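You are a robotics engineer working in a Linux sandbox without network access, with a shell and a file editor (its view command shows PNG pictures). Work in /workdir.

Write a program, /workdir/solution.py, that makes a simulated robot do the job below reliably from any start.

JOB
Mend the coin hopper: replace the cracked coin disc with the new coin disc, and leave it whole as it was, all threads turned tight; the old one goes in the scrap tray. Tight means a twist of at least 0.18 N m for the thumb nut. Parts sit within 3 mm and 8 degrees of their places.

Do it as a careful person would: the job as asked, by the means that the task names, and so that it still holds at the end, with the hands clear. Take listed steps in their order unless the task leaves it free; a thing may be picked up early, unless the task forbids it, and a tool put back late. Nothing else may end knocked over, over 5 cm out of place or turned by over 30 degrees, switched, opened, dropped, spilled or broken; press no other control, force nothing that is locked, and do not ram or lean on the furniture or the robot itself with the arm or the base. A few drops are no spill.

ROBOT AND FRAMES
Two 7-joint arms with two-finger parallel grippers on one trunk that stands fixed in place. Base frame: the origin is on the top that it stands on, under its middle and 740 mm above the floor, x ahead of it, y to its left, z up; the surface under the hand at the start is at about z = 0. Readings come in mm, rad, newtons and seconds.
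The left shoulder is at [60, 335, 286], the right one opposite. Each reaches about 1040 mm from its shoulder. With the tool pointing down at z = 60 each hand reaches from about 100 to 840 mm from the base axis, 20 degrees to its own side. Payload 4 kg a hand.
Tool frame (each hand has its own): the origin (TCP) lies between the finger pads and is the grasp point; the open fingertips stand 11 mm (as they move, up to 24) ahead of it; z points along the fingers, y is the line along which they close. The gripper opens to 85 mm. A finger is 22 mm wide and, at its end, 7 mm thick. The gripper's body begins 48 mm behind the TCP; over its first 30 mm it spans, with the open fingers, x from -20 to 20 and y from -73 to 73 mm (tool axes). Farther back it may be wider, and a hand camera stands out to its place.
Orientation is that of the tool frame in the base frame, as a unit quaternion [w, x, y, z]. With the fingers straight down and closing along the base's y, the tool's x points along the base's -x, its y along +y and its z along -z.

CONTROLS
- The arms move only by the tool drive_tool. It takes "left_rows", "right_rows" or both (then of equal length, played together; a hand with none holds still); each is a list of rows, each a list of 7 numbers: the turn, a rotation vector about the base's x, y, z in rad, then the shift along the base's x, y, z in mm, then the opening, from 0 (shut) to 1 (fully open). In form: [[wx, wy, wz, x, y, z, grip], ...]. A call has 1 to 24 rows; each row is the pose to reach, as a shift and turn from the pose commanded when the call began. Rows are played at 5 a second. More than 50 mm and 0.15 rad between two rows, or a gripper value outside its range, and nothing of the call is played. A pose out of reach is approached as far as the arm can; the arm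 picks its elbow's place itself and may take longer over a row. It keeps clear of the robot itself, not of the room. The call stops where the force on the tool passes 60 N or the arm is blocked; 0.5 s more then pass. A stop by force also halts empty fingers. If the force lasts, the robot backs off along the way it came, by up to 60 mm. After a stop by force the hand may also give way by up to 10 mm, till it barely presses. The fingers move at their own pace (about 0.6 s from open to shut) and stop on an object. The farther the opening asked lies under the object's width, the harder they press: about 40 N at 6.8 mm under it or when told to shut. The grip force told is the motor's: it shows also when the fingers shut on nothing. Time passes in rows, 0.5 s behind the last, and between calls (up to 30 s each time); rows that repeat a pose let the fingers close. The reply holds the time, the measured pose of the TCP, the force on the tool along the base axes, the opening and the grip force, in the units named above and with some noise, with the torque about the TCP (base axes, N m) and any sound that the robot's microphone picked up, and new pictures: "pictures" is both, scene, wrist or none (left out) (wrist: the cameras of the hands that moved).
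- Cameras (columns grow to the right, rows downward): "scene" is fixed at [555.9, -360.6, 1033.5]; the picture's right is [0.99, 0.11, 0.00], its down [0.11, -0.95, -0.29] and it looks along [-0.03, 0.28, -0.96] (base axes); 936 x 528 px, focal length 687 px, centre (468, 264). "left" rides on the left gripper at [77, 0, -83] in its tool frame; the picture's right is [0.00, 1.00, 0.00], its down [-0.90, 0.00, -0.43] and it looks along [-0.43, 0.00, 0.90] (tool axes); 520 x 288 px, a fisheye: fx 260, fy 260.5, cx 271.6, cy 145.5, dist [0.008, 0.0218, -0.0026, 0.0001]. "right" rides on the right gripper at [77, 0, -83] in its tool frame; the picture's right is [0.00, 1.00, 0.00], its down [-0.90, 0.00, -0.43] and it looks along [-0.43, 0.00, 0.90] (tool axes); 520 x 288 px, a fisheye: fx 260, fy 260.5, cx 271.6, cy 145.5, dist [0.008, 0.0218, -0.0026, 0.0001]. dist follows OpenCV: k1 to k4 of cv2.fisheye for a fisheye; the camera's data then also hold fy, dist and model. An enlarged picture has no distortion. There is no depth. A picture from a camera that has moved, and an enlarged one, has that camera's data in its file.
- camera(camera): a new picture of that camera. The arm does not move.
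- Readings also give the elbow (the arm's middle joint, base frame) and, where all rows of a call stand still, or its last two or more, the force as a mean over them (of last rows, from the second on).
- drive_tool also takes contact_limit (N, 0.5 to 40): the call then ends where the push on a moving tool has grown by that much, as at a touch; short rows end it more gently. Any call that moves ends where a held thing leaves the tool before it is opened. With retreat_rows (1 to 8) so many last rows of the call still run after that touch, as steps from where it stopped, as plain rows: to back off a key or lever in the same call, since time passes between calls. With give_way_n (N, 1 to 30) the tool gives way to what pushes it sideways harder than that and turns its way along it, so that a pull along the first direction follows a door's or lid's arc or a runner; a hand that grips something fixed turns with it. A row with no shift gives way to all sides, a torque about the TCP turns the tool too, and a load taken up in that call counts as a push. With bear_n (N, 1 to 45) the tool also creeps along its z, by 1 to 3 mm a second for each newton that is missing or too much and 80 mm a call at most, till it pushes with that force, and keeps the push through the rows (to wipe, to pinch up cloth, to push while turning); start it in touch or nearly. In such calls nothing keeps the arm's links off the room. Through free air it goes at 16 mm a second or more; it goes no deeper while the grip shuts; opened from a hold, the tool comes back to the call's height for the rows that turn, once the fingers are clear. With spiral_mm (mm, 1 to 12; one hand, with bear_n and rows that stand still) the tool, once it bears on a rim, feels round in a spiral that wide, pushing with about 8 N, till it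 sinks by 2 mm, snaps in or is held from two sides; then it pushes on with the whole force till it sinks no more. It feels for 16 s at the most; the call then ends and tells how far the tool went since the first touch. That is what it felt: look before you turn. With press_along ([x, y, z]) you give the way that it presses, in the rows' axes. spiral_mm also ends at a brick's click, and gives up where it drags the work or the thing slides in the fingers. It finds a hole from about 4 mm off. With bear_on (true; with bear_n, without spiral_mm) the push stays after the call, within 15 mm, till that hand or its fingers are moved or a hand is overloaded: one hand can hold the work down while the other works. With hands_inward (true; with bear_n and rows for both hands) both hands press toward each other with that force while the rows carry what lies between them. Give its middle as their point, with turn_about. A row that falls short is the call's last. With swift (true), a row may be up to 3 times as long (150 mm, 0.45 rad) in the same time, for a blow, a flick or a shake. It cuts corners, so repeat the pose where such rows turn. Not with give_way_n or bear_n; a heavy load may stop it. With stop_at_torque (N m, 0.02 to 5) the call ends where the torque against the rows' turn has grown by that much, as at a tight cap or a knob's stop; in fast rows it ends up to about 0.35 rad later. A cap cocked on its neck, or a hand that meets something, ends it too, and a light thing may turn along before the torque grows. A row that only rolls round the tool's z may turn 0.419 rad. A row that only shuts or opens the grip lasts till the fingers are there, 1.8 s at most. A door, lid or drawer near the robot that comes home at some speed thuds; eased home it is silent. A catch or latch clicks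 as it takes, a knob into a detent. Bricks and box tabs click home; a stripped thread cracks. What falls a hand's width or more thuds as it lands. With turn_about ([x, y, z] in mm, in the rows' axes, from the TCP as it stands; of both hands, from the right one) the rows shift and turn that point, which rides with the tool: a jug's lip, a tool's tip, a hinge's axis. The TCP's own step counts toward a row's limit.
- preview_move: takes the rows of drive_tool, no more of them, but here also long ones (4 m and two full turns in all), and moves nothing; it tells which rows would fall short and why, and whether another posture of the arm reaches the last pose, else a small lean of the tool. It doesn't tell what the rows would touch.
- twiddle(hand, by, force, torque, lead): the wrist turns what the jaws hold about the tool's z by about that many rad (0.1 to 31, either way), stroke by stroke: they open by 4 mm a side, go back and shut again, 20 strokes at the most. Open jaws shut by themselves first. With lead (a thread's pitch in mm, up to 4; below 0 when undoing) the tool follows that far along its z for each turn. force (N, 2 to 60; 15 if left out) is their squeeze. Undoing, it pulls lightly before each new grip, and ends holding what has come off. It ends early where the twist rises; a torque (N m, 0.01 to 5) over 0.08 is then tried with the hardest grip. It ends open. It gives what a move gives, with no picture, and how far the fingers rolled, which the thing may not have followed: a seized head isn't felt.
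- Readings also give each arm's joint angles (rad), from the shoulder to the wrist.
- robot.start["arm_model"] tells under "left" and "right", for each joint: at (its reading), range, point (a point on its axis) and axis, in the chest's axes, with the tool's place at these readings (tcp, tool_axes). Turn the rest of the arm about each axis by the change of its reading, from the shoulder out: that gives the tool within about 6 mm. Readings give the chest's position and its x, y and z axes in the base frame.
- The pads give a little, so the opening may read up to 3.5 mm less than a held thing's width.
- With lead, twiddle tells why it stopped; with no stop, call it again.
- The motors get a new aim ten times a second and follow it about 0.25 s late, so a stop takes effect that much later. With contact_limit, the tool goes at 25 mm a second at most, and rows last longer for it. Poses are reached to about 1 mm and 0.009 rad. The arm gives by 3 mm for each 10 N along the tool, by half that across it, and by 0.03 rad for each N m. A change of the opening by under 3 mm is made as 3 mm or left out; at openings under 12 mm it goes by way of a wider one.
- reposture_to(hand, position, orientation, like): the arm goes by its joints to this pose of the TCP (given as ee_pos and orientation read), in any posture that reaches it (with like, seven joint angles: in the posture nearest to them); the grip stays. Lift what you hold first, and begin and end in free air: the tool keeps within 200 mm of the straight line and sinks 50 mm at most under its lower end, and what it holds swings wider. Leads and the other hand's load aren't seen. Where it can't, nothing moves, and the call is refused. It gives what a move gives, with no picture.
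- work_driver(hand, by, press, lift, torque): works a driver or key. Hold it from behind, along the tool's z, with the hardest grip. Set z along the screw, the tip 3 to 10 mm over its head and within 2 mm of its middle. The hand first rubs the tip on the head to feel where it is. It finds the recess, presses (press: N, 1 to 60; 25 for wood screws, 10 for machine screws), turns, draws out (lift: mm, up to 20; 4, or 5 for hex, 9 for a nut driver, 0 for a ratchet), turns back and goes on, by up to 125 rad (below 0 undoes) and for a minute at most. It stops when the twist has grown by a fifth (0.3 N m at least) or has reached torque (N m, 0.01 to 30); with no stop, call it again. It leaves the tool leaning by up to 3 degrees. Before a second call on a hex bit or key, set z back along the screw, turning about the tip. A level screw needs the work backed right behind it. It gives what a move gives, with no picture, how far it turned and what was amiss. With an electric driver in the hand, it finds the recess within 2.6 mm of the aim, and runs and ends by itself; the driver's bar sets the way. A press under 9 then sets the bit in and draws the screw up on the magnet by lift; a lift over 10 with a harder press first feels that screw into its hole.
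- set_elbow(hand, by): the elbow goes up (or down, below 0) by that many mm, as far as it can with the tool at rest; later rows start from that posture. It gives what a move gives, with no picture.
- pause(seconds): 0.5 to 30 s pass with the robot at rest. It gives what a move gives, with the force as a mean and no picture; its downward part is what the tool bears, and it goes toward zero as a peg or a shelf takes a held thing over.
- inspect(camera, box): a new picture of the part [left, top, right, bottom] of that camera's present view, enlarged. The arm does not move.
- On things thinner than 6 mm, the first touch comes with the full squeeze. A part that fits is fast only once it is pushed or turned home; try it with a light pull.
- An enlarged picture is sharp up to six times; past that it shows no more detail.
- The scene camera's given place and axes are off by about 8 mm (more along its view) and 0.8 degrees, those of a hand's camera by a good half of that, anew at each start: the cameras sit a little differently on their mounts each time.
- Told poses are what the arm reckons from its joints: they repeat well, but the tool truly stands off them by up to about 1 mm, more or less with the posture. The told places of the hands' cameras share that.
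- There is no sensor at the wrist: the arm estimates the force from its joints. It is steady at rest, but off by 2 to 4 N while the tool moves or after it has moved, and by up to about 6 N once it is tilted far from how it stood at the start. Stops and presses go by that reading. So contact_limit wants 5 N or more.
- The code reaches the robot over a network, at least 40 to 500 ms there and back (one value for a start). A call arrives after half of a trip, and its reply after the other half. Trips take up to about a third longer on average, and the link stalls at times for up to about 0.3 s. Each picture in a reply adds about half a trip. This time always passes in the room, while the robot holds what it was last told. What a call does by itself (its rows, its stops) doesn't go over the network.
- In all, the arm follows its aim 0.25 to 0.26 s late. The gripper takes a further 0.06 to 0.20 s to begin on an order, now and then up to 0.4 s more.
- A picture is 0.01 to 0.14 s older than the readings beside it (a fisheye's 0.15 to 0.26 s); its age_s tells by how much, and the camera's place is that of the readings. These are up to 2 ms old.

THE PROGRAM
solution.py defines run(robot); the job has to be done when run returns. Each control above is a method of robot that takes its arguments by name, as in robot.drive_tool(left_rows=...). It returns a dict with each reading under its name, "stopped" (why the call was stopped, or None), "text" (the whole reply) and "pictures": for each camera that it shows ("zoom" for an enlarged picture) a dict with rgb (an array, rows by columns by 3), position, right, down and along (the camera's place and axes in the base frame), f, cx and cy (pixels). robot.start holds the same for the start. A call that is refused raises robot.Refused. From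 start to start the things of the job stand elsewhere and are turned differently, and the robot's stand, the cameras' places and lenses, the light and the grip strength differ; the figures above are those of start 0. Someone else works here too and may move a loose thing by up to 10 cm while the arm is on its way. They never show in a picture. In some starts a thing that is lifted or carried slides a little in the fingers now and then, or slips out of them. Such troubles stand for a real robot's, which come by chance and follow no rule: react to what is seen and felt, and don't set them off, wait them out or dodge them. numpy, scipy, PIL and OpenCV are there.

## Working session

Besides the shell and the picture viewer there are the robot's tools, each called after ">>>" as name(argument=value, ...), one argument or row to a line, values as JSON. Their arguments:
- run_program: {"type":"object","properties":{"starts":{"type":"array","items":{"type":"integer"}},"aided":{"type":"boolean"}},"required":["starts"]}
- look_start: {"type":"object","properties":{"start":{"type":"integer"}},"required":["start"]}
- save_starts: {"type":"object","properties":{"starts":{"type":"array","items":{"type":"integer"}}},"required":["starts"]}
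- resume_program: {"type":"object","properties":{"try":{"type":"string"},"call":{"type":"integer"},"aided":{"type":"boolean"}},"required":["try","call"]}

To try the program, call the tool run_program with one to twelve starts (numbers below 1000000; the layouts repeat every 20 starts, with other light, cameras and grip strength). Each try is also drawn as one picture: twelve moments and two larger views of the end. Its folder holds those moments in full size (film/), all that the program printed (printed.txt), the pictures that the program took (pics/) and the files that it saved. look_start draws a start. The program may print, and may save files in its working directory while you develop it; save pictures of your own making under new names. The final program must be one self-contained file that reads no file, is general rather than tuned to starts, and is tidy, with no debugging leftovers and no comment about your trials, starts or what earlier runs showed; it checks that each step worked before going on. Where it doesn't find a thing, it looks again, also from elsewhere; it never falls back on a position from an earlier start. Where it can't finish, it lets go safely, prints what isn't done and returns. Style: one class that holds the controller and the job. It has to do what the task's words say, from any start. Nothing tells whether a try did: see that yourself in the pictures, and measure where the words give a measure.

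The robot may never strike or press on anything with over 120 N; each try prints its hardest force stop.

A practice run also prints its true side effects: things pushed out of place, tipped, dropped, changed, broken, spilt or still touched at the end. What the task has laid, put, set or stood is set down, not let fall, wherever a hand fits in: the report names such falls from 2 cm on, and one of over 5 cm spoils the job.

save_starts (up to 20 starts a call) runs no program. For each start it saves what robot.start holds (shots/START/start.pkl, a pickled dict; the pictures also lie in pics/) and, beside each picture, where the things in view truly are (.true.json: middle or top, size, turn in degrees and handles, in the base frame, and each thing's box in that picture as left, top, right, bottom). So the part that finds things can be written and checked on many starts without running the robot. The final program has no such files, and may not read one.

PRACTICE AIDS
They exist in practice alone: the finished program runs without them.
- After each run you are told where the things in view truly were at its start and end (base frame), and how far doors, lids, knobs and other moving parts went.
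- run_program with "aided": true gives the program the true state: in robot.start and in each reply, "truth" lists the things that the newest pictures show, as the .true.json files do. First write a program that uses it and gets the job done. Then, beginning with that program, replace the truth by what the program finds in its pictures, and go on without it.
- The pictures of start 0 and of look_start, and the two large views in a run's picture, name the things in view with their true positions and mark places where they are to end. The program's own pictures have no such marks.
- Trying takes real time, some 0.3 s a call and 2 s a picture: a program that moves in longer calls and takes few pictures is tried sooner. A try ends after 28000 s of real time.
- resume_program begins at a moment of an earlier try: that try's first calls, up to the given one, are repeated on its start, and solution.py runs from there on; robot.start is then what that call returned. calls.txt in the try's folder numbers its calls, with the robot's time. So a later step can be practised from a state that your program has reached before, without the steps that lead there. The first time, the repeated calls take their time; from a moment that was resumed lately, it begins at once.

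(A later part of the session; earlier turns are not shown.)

```bash
cd /workdir && ls && wc -l src/* && cat src/00_head.py src/10_geometry.py src/20_shapes.py
```

```text
__pycache__
dev
exp
lay.py
m0.png
m1.png
m12.png
m16.png
m4.png
m8.png
pics
runs
shots
solution.py
src
src_bak_027
src_bak_033
start0
v.png
   42 src/00_head.py
   94 src/10_geometry.py
  174 src/20_shapes.py
  209 src/30_vision.py
  156 src/40_arm.py
  963 src/50_job.py
 1638 total
"""Mend the coin hopper: replace its cracked coin disc and put it together again.

Things are found by fitting models of their edges to pictures. One arm does all work on the
hopper, after calibrating its hand camera there; the other is parked, and helps only with a disc
or tray that the first can't reach. Lengths are in mm, angles in rad and poses are 4x4 matrices.

A step that goes amiss raises InterruptedError and is tried again once the hand is free and every
part is accounted for. RuntimeError ends the job.
"""
import math
from types import SimpleNamespace as Record

import cv2
import numpy as np
from numpy.linalg import inv, norm
from scipy.optimize import least_squares
from scipy.spatial.transform import Rotation

TURN = 2 * math.pi
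UP = np.array([0.0, 0.0, 1.0])
ORIGIN = np.eye(4)

# The hopper's x runs through both studs, its y towards the leaflet and the wall behind it.
STUD = 88
SEAT = {"disc": 46, "stirrer": 65, "cap": 80, "bowl": 54, "nut": 58}
PIN_TOP, STUD_TOP, TRAY_FLOOR = 92, 70, 4
PITCH, THREAD_TURNS, TIGHT = 1.0, 6, 0.18
BENCH = np.array([[-630, -380], [630, 450]])
PAGE_LEAN = math.radians(60)

# The arms.
SHOULDER = {"left": (60, 335, 286), "right": (60, -335, 286)}
UPPER_ARM, FOREARM, HAND = 421, 314, 310
FINGERTIP, FULL_OPENING = 24, 85
DOWN = np.diag([1.0, -1.0, -1.0, 1.0])
HOVER, PARKED = 45, 400
TILTS = np.radians([0, 12, -12, 22, -22, 31, -31, 40, -40])

# How far a fit may shift and turn a thing: lying level, anyhow, or seen with a rough camera.
LYING = (4, 4, 0.001, 1e-5, 1e-5, 0.1)
LOOSE = (4, 4, 4, 0.02, 0.02, 0.1)
ROUGH = (4, 4, 15, 0.02, 0.02, 0.1)


# ---------------------------------------------------------------- geometry

def frame(position=(0, 0, 0), yaw=0.0):
    """A 4x4 pose, turned about z."""
    return motion([*position, 0, 0, yaw])


def motion(step):
    """A 4x4 pose from a shift and a rotation vector."""
    pose = np.eye(4)
    pose[:3, 3] = step[:3]
    pose[:3, :3] = Rotation.from_rotvec(step[3:]).as_matrix()
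    return pose


def carry(pose, points):
    return np.asarray(points, float) @ pose[:3, :3].T + pose[:3, 3]


def shifted(pose, shift):
    return frame(shift) @ pose


def raised(pose, height):
    return shifted(pose, (0, 0, height))


def turn_between(start, end):
    return Rotation.from_matrix(end[:3, :3] @ start[:3, :3].T).as_rotvec()


def gap(first, second):
    return norm(first[:3, 3] - second[:3, 3])


def yaw_of(pose):
    return math.atan2(pose[1, 0] - pose[0, 1], pose[0, 0] + pose[1, 1])


def lean_of(pose):
    return math.acos(np.clip(pose[2, 2], -1, 1))


def wrap(angle, period=TURN):
    return (angle + period / 2) % period - period / 2


def unit(vectors):
    return vectors / (norm(vectors, axis=-1, keepdims=True) + 1e-9)


def grid(reach, step):
    """Level offsets on a square grid, up to a radius."""
    line = np.arange(-(reach // step), reach // step + 1) * step
    points = np.stack(np.meshgrid(line, line, [0.0]), -1).reshape(-1, 3)
    return points[norm(points, axis=1) <= reach + step / 2]


def block(pose, low, high, round_by=0.0):
    """A box with rounded edges; with no width it is a rod or a ball."""
    low, high = np.array(low, float), np.array(high, float)
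    return Record(inverse=inv(pose @ frame((low + high) / 2)), half=(high - low) / 2,
                  radius=round_by, drum=False)


def drum(pose, radius, low, high):
    """A cylinder along the z of a pose."""
    return Record(inverse=inv(pose @ frame((0, 0, (low + high) / 2))),
                  half=np.array([radius, (high - low) / 2]), radius=0.0, drum=True)


def rod(start, end, radius):
    along = np.subtract(end, start)
    swing = unit(np.cross(UP, along)) * math.acos(unit(along)[2])
    return block(motion([*start, *swing]), (0, 0, 0), (0, 0, norm(along)), radius)


def distance(solids, points):
    """Signed distance from points to the nearest of the solids."""
    least = np.full(points.shape[:-1], 1e3)
    for solid in solids:
        local = np.abs(carry(solid.inverse, points))
        if solid.drum:
            local = np.stack([np.hypot(local[..., 0], local[..., 1]), local[..., 2]], -1)
        over = local - solid.half
        away = norm(np.maximum(over, 0), axis=-1) + np.minimum(over.max(-1), 0)
        least = np.minimum(least, away - solid.radius)
    return least


def placed(solid, pose):
    return Record(**{**vars(solid), "inverse": solid.inverse @ inv(pose)})


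# ---------------------------------------------------------------- shapes
# An edge is a row: a point, its tangent, and the way that its wall faces if it is the foot of
# a wall, which shows from that side only. A part's origin is the middle of its underside.

def ring(radius, height, centre=(0, 0), wall=0, spacing=1.5):
    angles = np.linspace(0, TURN, max(24, int(TURN * radius / spacing)), endpoint=False)
    out = np.column_stack([np.cos(angles), np.sin(angles), 0 * angles])
    return np.hstack([out * radius + [*centre, height], np.cross(UP, out), out * wall])


def line(start, end, wall=0, spacing=1.5):
    along = np.subtract(end, start)
    count = max(3, int(norm(along) / spacing))
    points = start + along * (np.arange(count)[:, None] + 1) / (count + 1)
    rest = np.r_[unit(along), np.cross(unit(along), UP) * wall]
    return np.hstack([points, np.tile(rest, (count, 1))])


def square(half, height, part=1.0, **style):
    side = line((half, -half * part, height), (half, half * part, height), **style)
    return repeated(side, 4)


def repeated(edges, times):
    """Edges copied round the z axis."""
    turns = [frame(yaw=TURN * k / times)[:3, :3] for k in range(times)]
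    return np.vstack([(edges.reshape(-1, 3) @ turn.T).reshape(-1, 9) for turn in turns])


def moved(edges, shift):
    return edges + np.r_[shift, np.zeros(6)]


def mirrored(edges):
    return np.vstack([edges, edges * np.tile([1, -1, 1], 3)])


def nut_shape():
    return Record(edges=np.vstack([ring(13.07, 17, spacing=1), ring(3.25, 17, spacing=0.6)]),
                  solids=[drum(ORIGIN, 13, 0, 17)], colour="yellow", period=0,
                  radius=14, height=17, step=1.5, tint=0.2)


def cap_shape():
    edges = [ring(11, 16, spacing=1), ring(8, 19, spacing=1), ring(11, 0, wall=1, spacing=1)]
    return Record(edges=np.vstack(edges), solids=[drum(ORIGIN, 11, 0, 16), drum(ORIGIN, 8, 0, 19)],
                  colour="yellow", period=0, radius=11, height=19, step=1.5, tint=0.2)


def stirrer_shape():
    blade = np.vstack([mirrored(line((13, 2.45, 11.3), (30, 2.45, 11.3), spacing=0.9)),
                       line((31, -2, 11.3), (31, 2, 11.3), spacing=0.5)])
    edges = [ring(12, 14, spacing=1), ring(12, 0, wall=1, spacing=1),
             square(5.58, 14, spacing=0.9), repeated(blade, 2)]
    solids = [drum(ORIGIN, 12, 0, 14), block(ORIGIN, (-31, -2.4, 2), (31, 2.4, 11.3))]
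    return Record(edges=np.vstack(edges), solids=solids, colour="red", period=TURN / 2,
                  radius=31, height=14, step=1.5, tint=0.15)


def disc_shape(colour):
    pocket = np.vstack([ring(11.9, 5, (19, 19)), ring(11.9, 0, (19, 19), wall=-1, spacing=3)])
    edges = [ring(41.5, 5, spacing=2), ring(41.5, 0, wall=1, spacing=4), repeated(pocket, 4),
             ring(12, 19), square(5.58, 19, spacing=0.9)]
    return Record(edges=np.vstack(edges), solids=[drum(ORIGIN, 12, 0, 19)], colour=colour,
                  period=TURN / 4, radius=42, height=19, step=2.5, tint=0.25)


def bowl_shape():
    ear = [mirrored(line((32, 48.95, 3.5), (99, 12.75, 3.5), spacing=2)),
           line((102, -8, 3.5), (102, 8, 3.5)), line((-28, 50.3, 3.5), (28, 50.3, 3.5), spacing=3),
           ring(4.3, 3.5, (88, 0), spacing=1)]
    edges = [ring(50.42, 54, spacing=3), ring(46.85, 54, spacing=3), repeated(np.vstack(ear), 2)]
    wall = [block(frame(yaw=yaw), (44, -12.5, 6), (48.5, 12.5, 53))
            for yaw in np.arange(12) * TURN / 12]
    return Record(edges=np.vstack(edges), solids=wall, colour="blue", period=TURN / 2,
                  radius=103, height=54, step=3, tint=0.3)


def hopper_shape():
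    """The whole hopper, as it looks with bowl and nuts on."""
    bowl, nut = bowl_shape(), nut_shape()
    nuts = repeated(moved(nut.edges[::2], (STUD, 0, SEAT["nut"])), 2)
    edges = [moved(bowl.edges, (0, 0, SEAT["bowl"])), nuts,
             moved(cap_shape().edges[::2], (0, 0, SEAT["cap"]))]
    solids = [placed(solid, frame((0, 0, SEAT["bowl"]))) for solid in bowl.solids] \
        + [drum(frame((x, 0, SEAT["nut"])), 13, 0, 17) for x in (-STUD, STUD)]
    return Record(edges=np.vstack(edges), solids=solids, colour="blue", period=TURN / 2,
                  radius=110, height=108, step=3, tint=0.3)


def tray_shape():
    """The tray is of one colour: its rim shows well on the far sides, its foot on the near ones."""
    corner = ring(10, 35, (52.3, 52.3), wall=-1)
    edges = [square(62.3, 35, 0.84, wall=-1, spacing=3), square(59.7, 35, 0.85, wall=-1, spacing=6),
             square(62.3, 0, 0.84, wall=1, spacing=2), repeated(corner[1:len(corner) // 4], 4)]
    return Record(edges=np.vstack(edges), solids=[], colour="red", period=TURN / 4,
                  radius=88, height=35, step=3, tint=0.25)


def leaflet_shape():
    """The outline and ruling of the leaflet's page, which leans back from its front foot."""
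    strokes = [((x, 0), (x, 304)) for x in (-210, 210)] \
        + [((x, 8), (x, 277)) for x in (-101, 0, 101)] \
        + [((-210, y), (210, y)) for y in (0, 304)] + [((-202, 143.5), (202, 143.5))] \
        + [((113, y), (188, y)) for y in (50.5, 89.7)] \
        + [((x, 50), (x, 90)) for x in (113.3, 188.3)] \
        + [((-101, 218), (0, 189)), ((0, 210), (101, 181.5)), ((101, 200.5), (202, 172))]
    edges = np.vstack([line((*a, 0), (*b, 0), spacing=9) for a, b in strokes])
    edges = carry(motion([0, 0, 0, PAGE_LEAN, 0, 0]), edges.reshape(-1, 3)).reshape(-1, 9)
    return Record(edges=edges, solids=[], colour=None, period=TURN, radius=260, height=265, step=5)


def make_things():
    """The things of the job.

    bulk is the room that one takes. The rest tells how it is gripped: the height of the
    fingertips over its underside, the jaws' opening round it and on it, and their turns about it.
    """
    all_round = np.arange(24) * TURN / 24

    def thing(name, kind, shape, bulk, tips=0, opening=0, width=0, spins=all_round, aside=0):
        return Record(name=name, kind=kind, shape=shape, bulk=bulk, tips=tips, opening=opening,
                      width=width, spins=spins, aside=aside, pose=None, seat=None, seated=False,
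                      fitted=False, lost=False, seen_by=None)

    def nut(name):
        return thing(name, "nut", nut_shape(), [drum(ORIGIN, 14, 0, 17)], 3.8, 35, 27)

    def disc(name, colour):
        bulk = [drum(ORIGIN, 42, 0, 5), drum(ORIGIN, 12, 0, 19)]
        return thing(name, "disc", disc_shape(colour), bulk, 7, 36, 24)

    stirrer = stirrer_shape()
    page = motion([0, 0, 0, PAGE_LEAN, 0, 0])
    return Record(
        hopper=thing("hopper", "hopper", hopper_shape(),
                     [block(ORIGIN, (-108, -58, 0), (108, 58, 55)),
                      block(ORIGIN, (-125, -70, 0), (125, 70, 25)),
                      drum(ORIGIN, 7, 0, PIN_TOP)]
                     + [drum(frame((x, 0, 0)), 3, 0, STUD_TOP) for x in (-STUD, STUD)]),
        leaflet=thing("leaflet", "leaflet", leaflet_shape(),
                      [block(page, (-212, 0, -4), (212, 307, 2)),
                       block(ORIGIN, (-212, 0, 0), (212, 195, 3))]),
        tray=thing("scrap tray", "tray", tray_shape(),
                   [block(frame(yaw=yaw), (59, -63, 0), (63, 63, 35))
                    for yaw in np.arange(4) * TURN / 4]),
        new=disc("new coin disc", "white"), old=disc("cracked coin disc", "tan"),
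        stirrer=thing("stirrer", "stirrer", stirrer, stirrer.solids, 3, 36, 24, (0, TURN / 2)),
        cap=thing("spindle cap", "cap", cap_shape(), [drum(ORIGIN, 11, 0, 19)], 3, 35, 22),
        bowl=thing("bowl", "bowl", bowl_shape(),
                   [drum(ORIGIN, 51, 0, 54), block(ORIGIN, (-102, -16, 0), (102, 16, 4)),
                    block(ORIGIN, (-72, -40, 0), (72, 40, 4))], 37, 22, 5, (0, TURN / 2), 48.6),
        first_nut=nut("first thumb nut"), second_nut=nut("second thumb nut"))


def grip_on(part, spin, tilt, side):
    """A tool pose in a part's axes; tilted, the pads' lower corners take the grip."""
    tips = part.tips + 11 * abs(math.sin(tilt))
    return frame((0, 0, tips), spin) @ DOWN @ frame((9.5 * math.sin(tilt), side * part.aside, 0)) \
        @ motion([0, 0, 0, 0, tilt, 0]) @ frame((0, 0, -FINGERTIP))


def outline(part):
    """Points round a part, in its own axes."""
    if part.kind == "bowl":
        ears = [(x, y, 0) for x in (-102, 102) for y in (-11, 11)] \
            + [(x, y, 0) for x in (-66, 66) for y in (-31, 0, 31)]
        return np.vstack([ring(51, 0, spacing=20)[::2, :3], ring(51, 54, spacing=20)[::2, :3], ears])
    if part.kind == "stirrer":
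        return np.vstack([ring(12, 0)[::6, :3], [(x, 0, 2) for x in (-31, -20, 20, 31)]])
    points = ring(part.shape.radius, 0, spacing=20)[::2, :3]
    return np.vstack([points, points[::2] / 2, [(0, 0, 0)]])
```

```bash
cd /workdir && cat src/30_vision.py
```

```text
# ---------------------------------------------------------------- pictures

def make_view(picture, correction=np.eye(4)):
    """A picture with its camera; the correction is the camera's true pose in the told one."""
    told = np.eye(4)
    told[:3, :3] = Rotation.from_matrix(
        np.column_stack([picture[axis] for axis in ("right", "down", "along")])).as_matrix()
    told[:3, 3] = picture["position"]
    return Record(rgb=cv2.GaussianBlur(np.float32(picture["rgb"]), (0, 0), 0.7), told=told,
                  pose=told @ correction, dist=picture.get("dist"), hidden=[],
                  focal=np.array([picture["f"], picture.get("fy", picture["f"])]),
                  centre=np.array([picture["cx"], picture["cy"]]) - 0.5)


def project(view, points, camera=None):
    local = carry(inv(view.pose if camera is None else camera), points)
    if view.dist is None:
        flat = local[..., :2] / np.maximum(local[..., 2:], 1e-3)
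    else:
        angle = np.arctan2(norm(local[..., :2], axis=-1, keepdims=True), local[..., 2:])
        flat = unit(local[..., :2]) * angle * np.polyval([*view.dist[::-1], 1], angle ** 2)
    return flat * view.focal + view.centre


def inside(view, pixels, margin=2):
    size = np.array(view.rgb.shape[1::-1])
    return ((pixels >= margin) & (pixels <= size - 1 - margin)).all(-1)


def sample(image, pixels):
    """Interpolated values at an array (rows, columns, 2) of pixels; zero outside the image."""
    return cv2.remap(image, np.float32(np.clip(pixels, -9, 9999)), None, cv2.INTER_LINEAR)


def pixels_per_mm(view, point):
    return view.focal[0] / norm(point - view.pose[:3, 3])


def visible_edges(view, shape, pose):
    """The rows of a shape's edges that face the camera and that nothing covers."""
    points = carry(pose, shape.edges[:, :3])
    towards = unit(view.pose[:3, 3] - points)
    facing = ((shape.edges[:, 6:] @ pose[:3, :3].T) * towards).sum(1) >= 0
    rays = points[:, None] + towards[:, None] * np.geomspace(1.5, 110, 40)[:, None]
    depths = np.minimum(np.arange(30, 190, 3), norm(points - view.pose[:3, 3], axis=1)[:, None] - 1.5)
    clear = (distance(shape.solids, carry(inv(pose), rays)).min(1) > -0.2) \
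        & (distance(view.hidden, view.pose[:3, 3] - towards[:, None] * depths[..., None]).min(1) > 0.5)
    return shape.edges[facing & clear]


def edge_normals(view, edges, pose):
    """Where edges fall in the picture, and the directions across them there."""
    pixels = project(view, carry(pose, edges[:, :3]))
    along = unit(project(view, carry(pose, edges[:, :3] + 0.2 * edges[:, 3:6])) - pixels)
    return pixels, np.column_stack([-along[:, 1], along[:, 0]])


def edge_field(view, blur):
    """Edge directions as complex numbers of the doubled angle, alike for weak and strong edges."""
    rgb = cv2.GaussianBlur(view.rgb, (0, 0), max(0.4, blur / 3))
    slope = (cv2.Sobel(rgb, -1, 1, 0) + 1j * cv2.Sobel(rgb, -1, 0, 1)) / 8
    power = (np.abs(slope) ** 2).sum(2)
    field = (slope ** 2).sum(2) / (power + 4 * np.median(power) + 6)
    return cv2.GaussianBlur(np.float32(np.dstack([field.real, field.imag])), (0, 0), blur)


def search(view, shape, poses, offsets, step, count=3, apart=0):
    """The poses, each tried at all offsets, at which a shape's edges lie best on the picture's."""
    if not len(offsets):
        return []
    centre = poses[0][:3, 3] + offsets.mean(0)
    field = edge_field(view, max(0.7, 0.45 * step * pixels_per_mm(view, centre)))
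    scores = np.zeros((len(poses), len(offsets)))
    for row, pose in zip(scores, poses):
        middle = shifted(pose, offsets.mean(0))
        edges = visible_edges(view, shape, middle)
        edges = edges[::len(edges) // 130 + 1]
        if len(edges) < 10:
            continue
        doubled = (edge_normals(view, edges, middle)[1] @ [1, 1j]) ** 2
        for first in range(0, len(offsets), 4000):
            points = carry(pose, edges[:, :3]) + offsets[first:first + 4000, None]
            values = sample(field, project(view, points))
            row[first:first + 4000] = (values[..., 0] @ doubled.real
                                       + values[..., 1] @ doubled.imag) / len(edges)
    best = []
    for _ in range(count):
        which, where = np.unravel_index(scores.argmax(), scores.shape)
        if scores[which, where] < 0 and best:
            break
        best.append(shifted(poses[which], offsets[where]))
        scores[:, norm(offsets - offsets[where], axis=1) < max(apart, 1.6 * step)] = -1
    return best


def find_edges(view, pixels, normals, reach):
    """How far along its normal the nearest clear edge lies from each pixel, and its strength."""
    steps = np.arange(-math.ceil(reach) - 2, math.ceil(reach) + 2.1, 0.5)
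    line = pixels[:, None] + normals[:, None] * steps[:, None]
    aside = 1.5 * (normals @ [[0, 1], [-1, 0]])[:, None]
    left, middle, right = (sample(view.rgb, line + k * aside) for k in (-1, 0, 1))
    colour = (left + middle + right) / 3
    slope = norm(colour[:, 2:] - colour[:, :-2], axis=2)
    slope = np.maximum(slope - 0.25 * norm(left - right, axis=2)[:, 1:-1], 0)
    before, here, after = slope[:, :-2], slope[:, 1:-1], slope[:, 2:]
    steps = steps[2:-2]
    merit = np.sqrt(here) * ((here >= before) & (here > after)) * np.exp(-(steps / reach) ** 2)
    index = np.arange(len(pixels)), merit.argmax(1)
    bend = before[index] - 2 * here[index] + after[index]
    fine = np.clip(0.25 * (before[index] - after[index]) / np.minimum(bend, -1e-6), -0.5, 0.5)
    return steps[index[1]] + fine, here[index] * (merit[index] > 0)


def fit(view, shape, pose, freedom, reach=2.5):
    """Pull a shape onto the picture's edges.

    freedom gives the spread allowed in each of the six ways that the shape may shift and turn.
    The result holds the pose and the share of the edges in view that the picture bears out.
    """
    freedom = np.array(freedom, float)
    scale = pixels_per_mm(view, pose[:3, 3])
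    state = np.zeros(6)

    def posed(values):
        return pose @ motion(values * freedom)

    for width in reach * np.array([1, 1, 0.6, 0.4, 0.25, 0.15, 0.1, 0.1]):
        width = max(2.0, width * scale)
        edges = visible_edges(view, shape, posed(state))
        pixels, normals = edge_normals(view, edges, posed(state))
        shown = inside(view, pixels, width + 3)
        if shown.sum() < 15:
            return Record(pose=pose, share=0.0, shown=0.0)
        edges, pixels, normals = edges[shown], pixels[shown], normals[shown]
        gap, strength = find_edges(view, pixels, normals, width)
        slopes = np.column_stack([
            ((project(view, carry(posed(state + nudge), edges[:, :3])) - pixels) * normals).sum(1)
            for nudge in np.eye(6) * 1e-3]) * 1e3
        change = np.zeros(6)
        for spread in (0.7, 0.4, 0.3):
            miss = (gap - slopes @ change) / (spread * width)
            weight = strength ** 2 / (strength ** 2 + 25) / (1 + miss ** 2) ** 2 / width ** 2
            change = np.linalg.solve(slopes.T @ (slopes * weight[:, None]) + np.eye(6),
                                     slopes.T @ (gap * weight) - state)
        state += change
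    good = (np.abs(gap - slopes @ change) < max(0.8, 0.2 * scale)) & (strength > 2.0)
    expected = len(shape.edges) - norm(shape.edges[:, 6:], axis=1).sum() / 2
    return Record(pose=posed(state), share=good.mean(), shown=len(edges) / expected,
                  points=edges[good, :3])


def colour_mask(view, colour):
    """Where a wide picture has a colour, judged against the grey of the table."""
    hue, saturation, value = cv2.split(cv2.cvtColor(
        view.rgb / np.float32(np.median(view.rgb.reshape(-1, 3), axis=0) + 1), cv2.COLOR_RGB2HSV))
    if colour == "white":
        return np.float32((saturation < 0.25) & (value > 1.15))
    middle, spread, least = {"blue": (210, 30, 0.3), "yellow": (48, 18, 0.4),
                             "red": (0, 18, 0.35), "tan": (38, 22, 0.2)}[colour]
    return np.float32((np.abs(wrap(hue - middle, 360)) < spread) & (saturation > least))


def turned_copies(shape, pose, spread=TURN):
    """A pose turned about its upright, finely enough for a search, up to spread either way."""
    span = min(spread, shape.period / 2)
    count = math.ceil(span * min(shape.radius, 150) / shape.step / 1.4)
    return [pose @ frame(yaw=span * k / max(count, 1))
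            for k in range(-count, count + (span < shape.period / 2 or not count))]


def coloured_places(view, shape, places):
    """Those places on the table at which a wide picture has a thing's colour."""
    size = 0.4 * shape.radius * pixels_per_mm(view, places.mean(0))
    amount = cv2.GaussianBlur(colour_mask(view, shape.colour), (0, 0), size)
    pixels = project(view, places + UP * shape.height / 2)
    found = np.concatenate([sample(amount, some[None])[0]
                            for some in np.array_split(pixels, len(pixels) // 30000 + 1)])
    return places[found > shape.tint]


def grounded(view, shape, pose):
    """A pose slid along the line of sight till it lies level on the table."""
    camera, middle = view.pose[:3, 3], carry(pose, 0.7 * shape.height * UP)
    share = (camera[2] - 0.7 * shape.height) / (camera[2] - middle[2])
    return frame((*(camera + share * (middle - camera))[:2], 0), yaw_of(pose))


def solve_hand_eye(sightings, guess, shape):
    """The camera's true pose in its told one, and the pose of a thing seen from several sides.

    Each sighting is a told camera pose and the pose of the thing in that camera's axes.
    """
    middle = frame((0, 0, 0.75 * shape.height))
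    lean_error = max(0.0015, 0.15 / shape.radius)

    def thing(values):
        return frame((*(guess[:2, 3] + values[6:8]), guess[2, 3]), yaw_of(guess) + values[8])

    def misses(values):
        rows = [values[:3] / 5, values[3:6] / 0.008]
        for told, relative in sightings:
            seen, wanted = told @ motion(values[:6]) @ relative @ middle, thing(values) @ middle
            rows += [(seen - wanted)[:3, 3] / 0.25, turn_between(wanted, seen) / lean_error]
        return np.concatenate(rows)

    result = least_squares(misses, np.zeros(9), x_scale=[1] * 3 + [0.01] * 3 + [1, 1, 0.01])
    return motion(result.x[:6]), thing(result.x), np.abs(result.fun[6:]).max()
```

```bash
cd /workdir && cat src/40_arm.py
```

```text
# ---------------------------------------------------------------- the arm's build
# A hand's coordinates are the bearing and distance of the TCP from the shoulder, its height, the
# roll of the tool (zero with the hand camera outward) and the tool's lean about its x and y.

def poses_at(arm, coordinates):
    bearing, radius, height, roll = coordinates[:, :4].T
    poses = np.tile(ORIGIN, (len(coordinates), 1, 1))
    poses[:, :3, :3] = (Rotation.from_rotvec(np.outer(bearing + roll, UP))
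                        * Rotation.from_rotvec(np.c_[coordinates[:, 4:], 0 * roll])).as_matrix()
    poses[:, :3, 3] = np.c_[arm.shoulder[0] + radius * np.cos(bearing),
                            arm.shoulder[1] + radius * np.sin(bearing), height]
    return poses @ DOWN


def coordinates_of(arm, poses):
    out = poses[:, :3, 3] - arm.shoulder
    bearing = np.arctan2(out[:, 1], out[:, 0])
    axes = poses @ DOWN
    yaw = np.arctan2(axes[:, 1, 0] - axes[:, 0, 1], axes[:, 0, 0] + axes[:, 1, 1])
    lean = (Rotation.from_rotvec(np.outer(-yaw, UP))
            * Rotation.from_matrix(axes[:, :3, :3])).as_rotvec()
    return np.c_[bearing, np.hypot(out[:, 0], out[:, 1]), poses[:, 2, 3], wrap(yaw - bearing),
                 lean[:, :2]]


def upright_poses(arm, points, rolls):
    """Poses with the fingers straight down: every point at every roll."""
    coordinates = coordinates_of(arm, np.array([frame(point) @ DOWN for point in points]))
    coordinates = np.repeat(coordinates, len(rolls), axis=0)
    coordinates[:, 3] = np.tile(rolls, len(points))
    return poses_at(arm, coordinates)


def elbow_circle(arm, poses):
    """The wrist, and the circle on which the elbow may lie: its middle, upward and side radius."""
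    wrist = poses[:, :3, 3] - HAND * poses[:, :3, 2]
    span = np.clip(norm(wrist - arm.shoulder, axis=1, keepdims=True), 150, UPPER_ARM + FOREARM - 1)
    axis = unit(wrist - arm.shoulder)
    along = (UPPER_ARM ** 2 - FOREARM ** 2 + span ** 2) / (2 * span)
    upward = unit(UP - axis * axis[:, 2:]) * np.sqrt(UPPER_ARM ** 2 - along ** 2)
    return wrist, arm.shoulder + axis * along, upward, np.cross(axis, upward)


def elbow_swing(arm):
    """By what angle the elbow has swung from the top of its circle, and the circle's radius."""
    _, middle, upward, sideways = elbow_circle(arm, arm.pose[None])
    out = arm.elbow - middle[0]
    return math.atan2(out @ sideways[0], out @ upward[0]), norm(upward)


def reach_left(arm, poses):
    """How far poses lie within the reach of the arm with its elbow up; joint angles count as mm.

    The elbow has to stay ahead of the shoulder: going round that winds its joints up.
    """
    wrist, middle, upward, _ = elbow_circle(arm, poses)
    span, upper_arm = norm(wrist - arm.shoulder, axis=1), middle + upward - arm.shoulder
    forearm, tool = unit(wrist - middle - upward), poses[:, :3, 2]
    hinge = unit(np.cross(forearm, tool))
    bend = np.arccos(np.clip((forearm * tool).sum(1), -1, 1))
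    twist = (hinge * unit(np.cross(upper_arm, forearm))).sum(1)
    roll = np.arccos(np.clip(-(hinge * poses[:, :3, 1]).sum(1), -1, 1))
    heading = unit((wrist - arm.shoulder)[:, :2])
    bearing = np.abs(np.arctan2(heading[:, 1], heading[:, 0]))
    ahead = (upper_arm[:, :2] * heading).sum(1)
    return np.min([span - 252, 730 - span, ahead - 20, 200 * (2.0 - bend), 200 * (bend - 0.2),
                   200 * (twist - 0.3), np.maximum(100 * (2.95 - roll), -1), 200 * (2.4 - bearing)],
                  axis=0)


def hand_balls(opening):
    """Balls that fill the hand, as rows of a middle in the tool's axes and a radius."""
    half, tip = opening / 2, fingertip(opening)
    sides = [(0, half + 3, tip - 9, 9), (0, half + 7, tip - 27, 12), (0, half + 17, tip - 47, 18),
             (0, 50, -58, 25), (55, 24, -152, 28)]
    middle = [(86, 0, -96, 23), (60, 0, -118, 18), (-38, 0, -110, 26), (0, 0, -85, 42)] \
        + [(0, 0, z, 47) for z in (-130, -190, -250, -310)]
    return np.vstack([np.repeat(sides, 2, axis=0) * np.tile([[1, 1, 1, 1], [1, -1, 1, 1]], (5, 1)),
                      middle])


def fingertip(opening):
    return np.interp(opening, [36, 60, FULL_OPENING], [FINGERTIP, 20, 11])


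def body_balls(arm, poses, opening, swings, load=()):
    """Balls that fill the hand, what it carries and the arm, with the elbow swung sideways."""
    local = np.vstack([hand_balls(opening), *[np.r_[point, 0] for point in load]])
    middles = [local[:, :3] @ poses[:, :3, :3].transpose(0, 2, 1) + poses[:, None, :3, 3]]
    wrist, middle, upward, sideways = elbow_circle(arm, poses)
    for swing in swings:
        elbow = middle + upward * math.cos(swing) + sideways * math.sin(swing)
        middles += [(elbow + (end - elbow) * share)[:, None]
                    for end, shares in ((wrist, (0, 0.25, 0.5, 0.75)), (arm.shoulder, (0.2, 0.4)))
                    for share in shares]
    return np.concatenate(middles, axis=1), np.r_[local[:, 3], [48] * 6 * len(swings)]


def finger_blocks(tool, width):
    """The fingers, as they cover things from the hand camera."""
    half, tip = width / 2, fingertip(width)
    return [block(side, low, high) for side in (tool, tool @ frame(yaw=TURN / 2))
            for low, high in (((-11.5, half, tip - 38), (11.5, half + 8, tip + 0.5)),
                              ((-14, half + 3, -60), (14, half + 30, tip - 9)))]


def trunk_solids():
    """The camera mast between the arms, and the columns that the arms stand on."""
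    return [drum(ORIGIN, 50, 0, 55), block(ORIGIN, (-115, -28, 50), (73, 28, 112)),
            rod((-20, 0, 110), (-200, 0, 930), 20), rod((-170, -90, 930), (-170, 90, 930), 70)] \
        + [rod((x, y, 0), (x, y, z), 50) for x, y, z in SHOULDER.values()]


def between(start, end, shares):
    """Poses on the straight way from one pose to another."""
    shift, turn = (end - start)[:3, 3], turn_between(start, end)
    turned = [motion([0, 0, 0, *turn * share]) @ start for share in shares]
    for pose, share in zip(turned, shares):
        pose[:3, 3] = start[:3, 3] + shift * share
    return turned


def leg_poses(arm, start, end):
    """Poses at a row's spacing on the way between two sets of hand coordinates."""
    change = np.abs(end - start)
    length = math.hypot(change[0] * max(start[1], end[1]), *change[1:3])
    turn = abs((end - start)[[0, 3]].sum()) + norm(change[4:])
    count = math.ceil(max(length / 42, turn / 0.13, change[3] / 0.2))
    return poses_at(arm, np.linspace(start, end, max(count, 1) + 1)[1:])


def lifted(place, height):
    """Hand coordinates lifted to a height, and drawn in or out to stay within reach there."""
    if height < place[2] + 3:
        return place
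    wrist = height + HAND - SHOULDER["left"][2]
    nearest = 35 + math.sqrt(max(FOREARM ** 2 - (UPPER_ARM - wrist) ** 2, 0))
    farthest = math.sqrt(722 ** 2 - wrist ** 2) + HAND * math.sin(norm(place[4:]))
    return np.r_[place[0], np.clip(place[1], nearest, farthest), height, place[3:]]


def ways(start, end):
    """Ways between two sets of hand coordinates, as their corners: straight, then ever higher."""
    yield [start, end]
    low, high = sorted((start[2], end[2]))
    levels = np.array([110, 140, 165, 200, 250, 320, 380])
    for height in (high, *levels[levels > high], *levels[(levels > low) & (levels < high)][::-1]):
        first, last = lifted(start, height), lifted(end, height)
        yield [start, first, last, end]
        for detour in (-70, 70, -150, 150):
            yield [start, first, (first + last) / 2 + (0, detour, 0, 0, 0, 0), last, end]
        for across, outward, _ in grid(25, 25) if height in (165, 250) else ():
            clear = start + (across / start[1], outward, 0, -across / start[1], 0, 0)
            yield [start, clear, lifted(clear, height), last, end]
```

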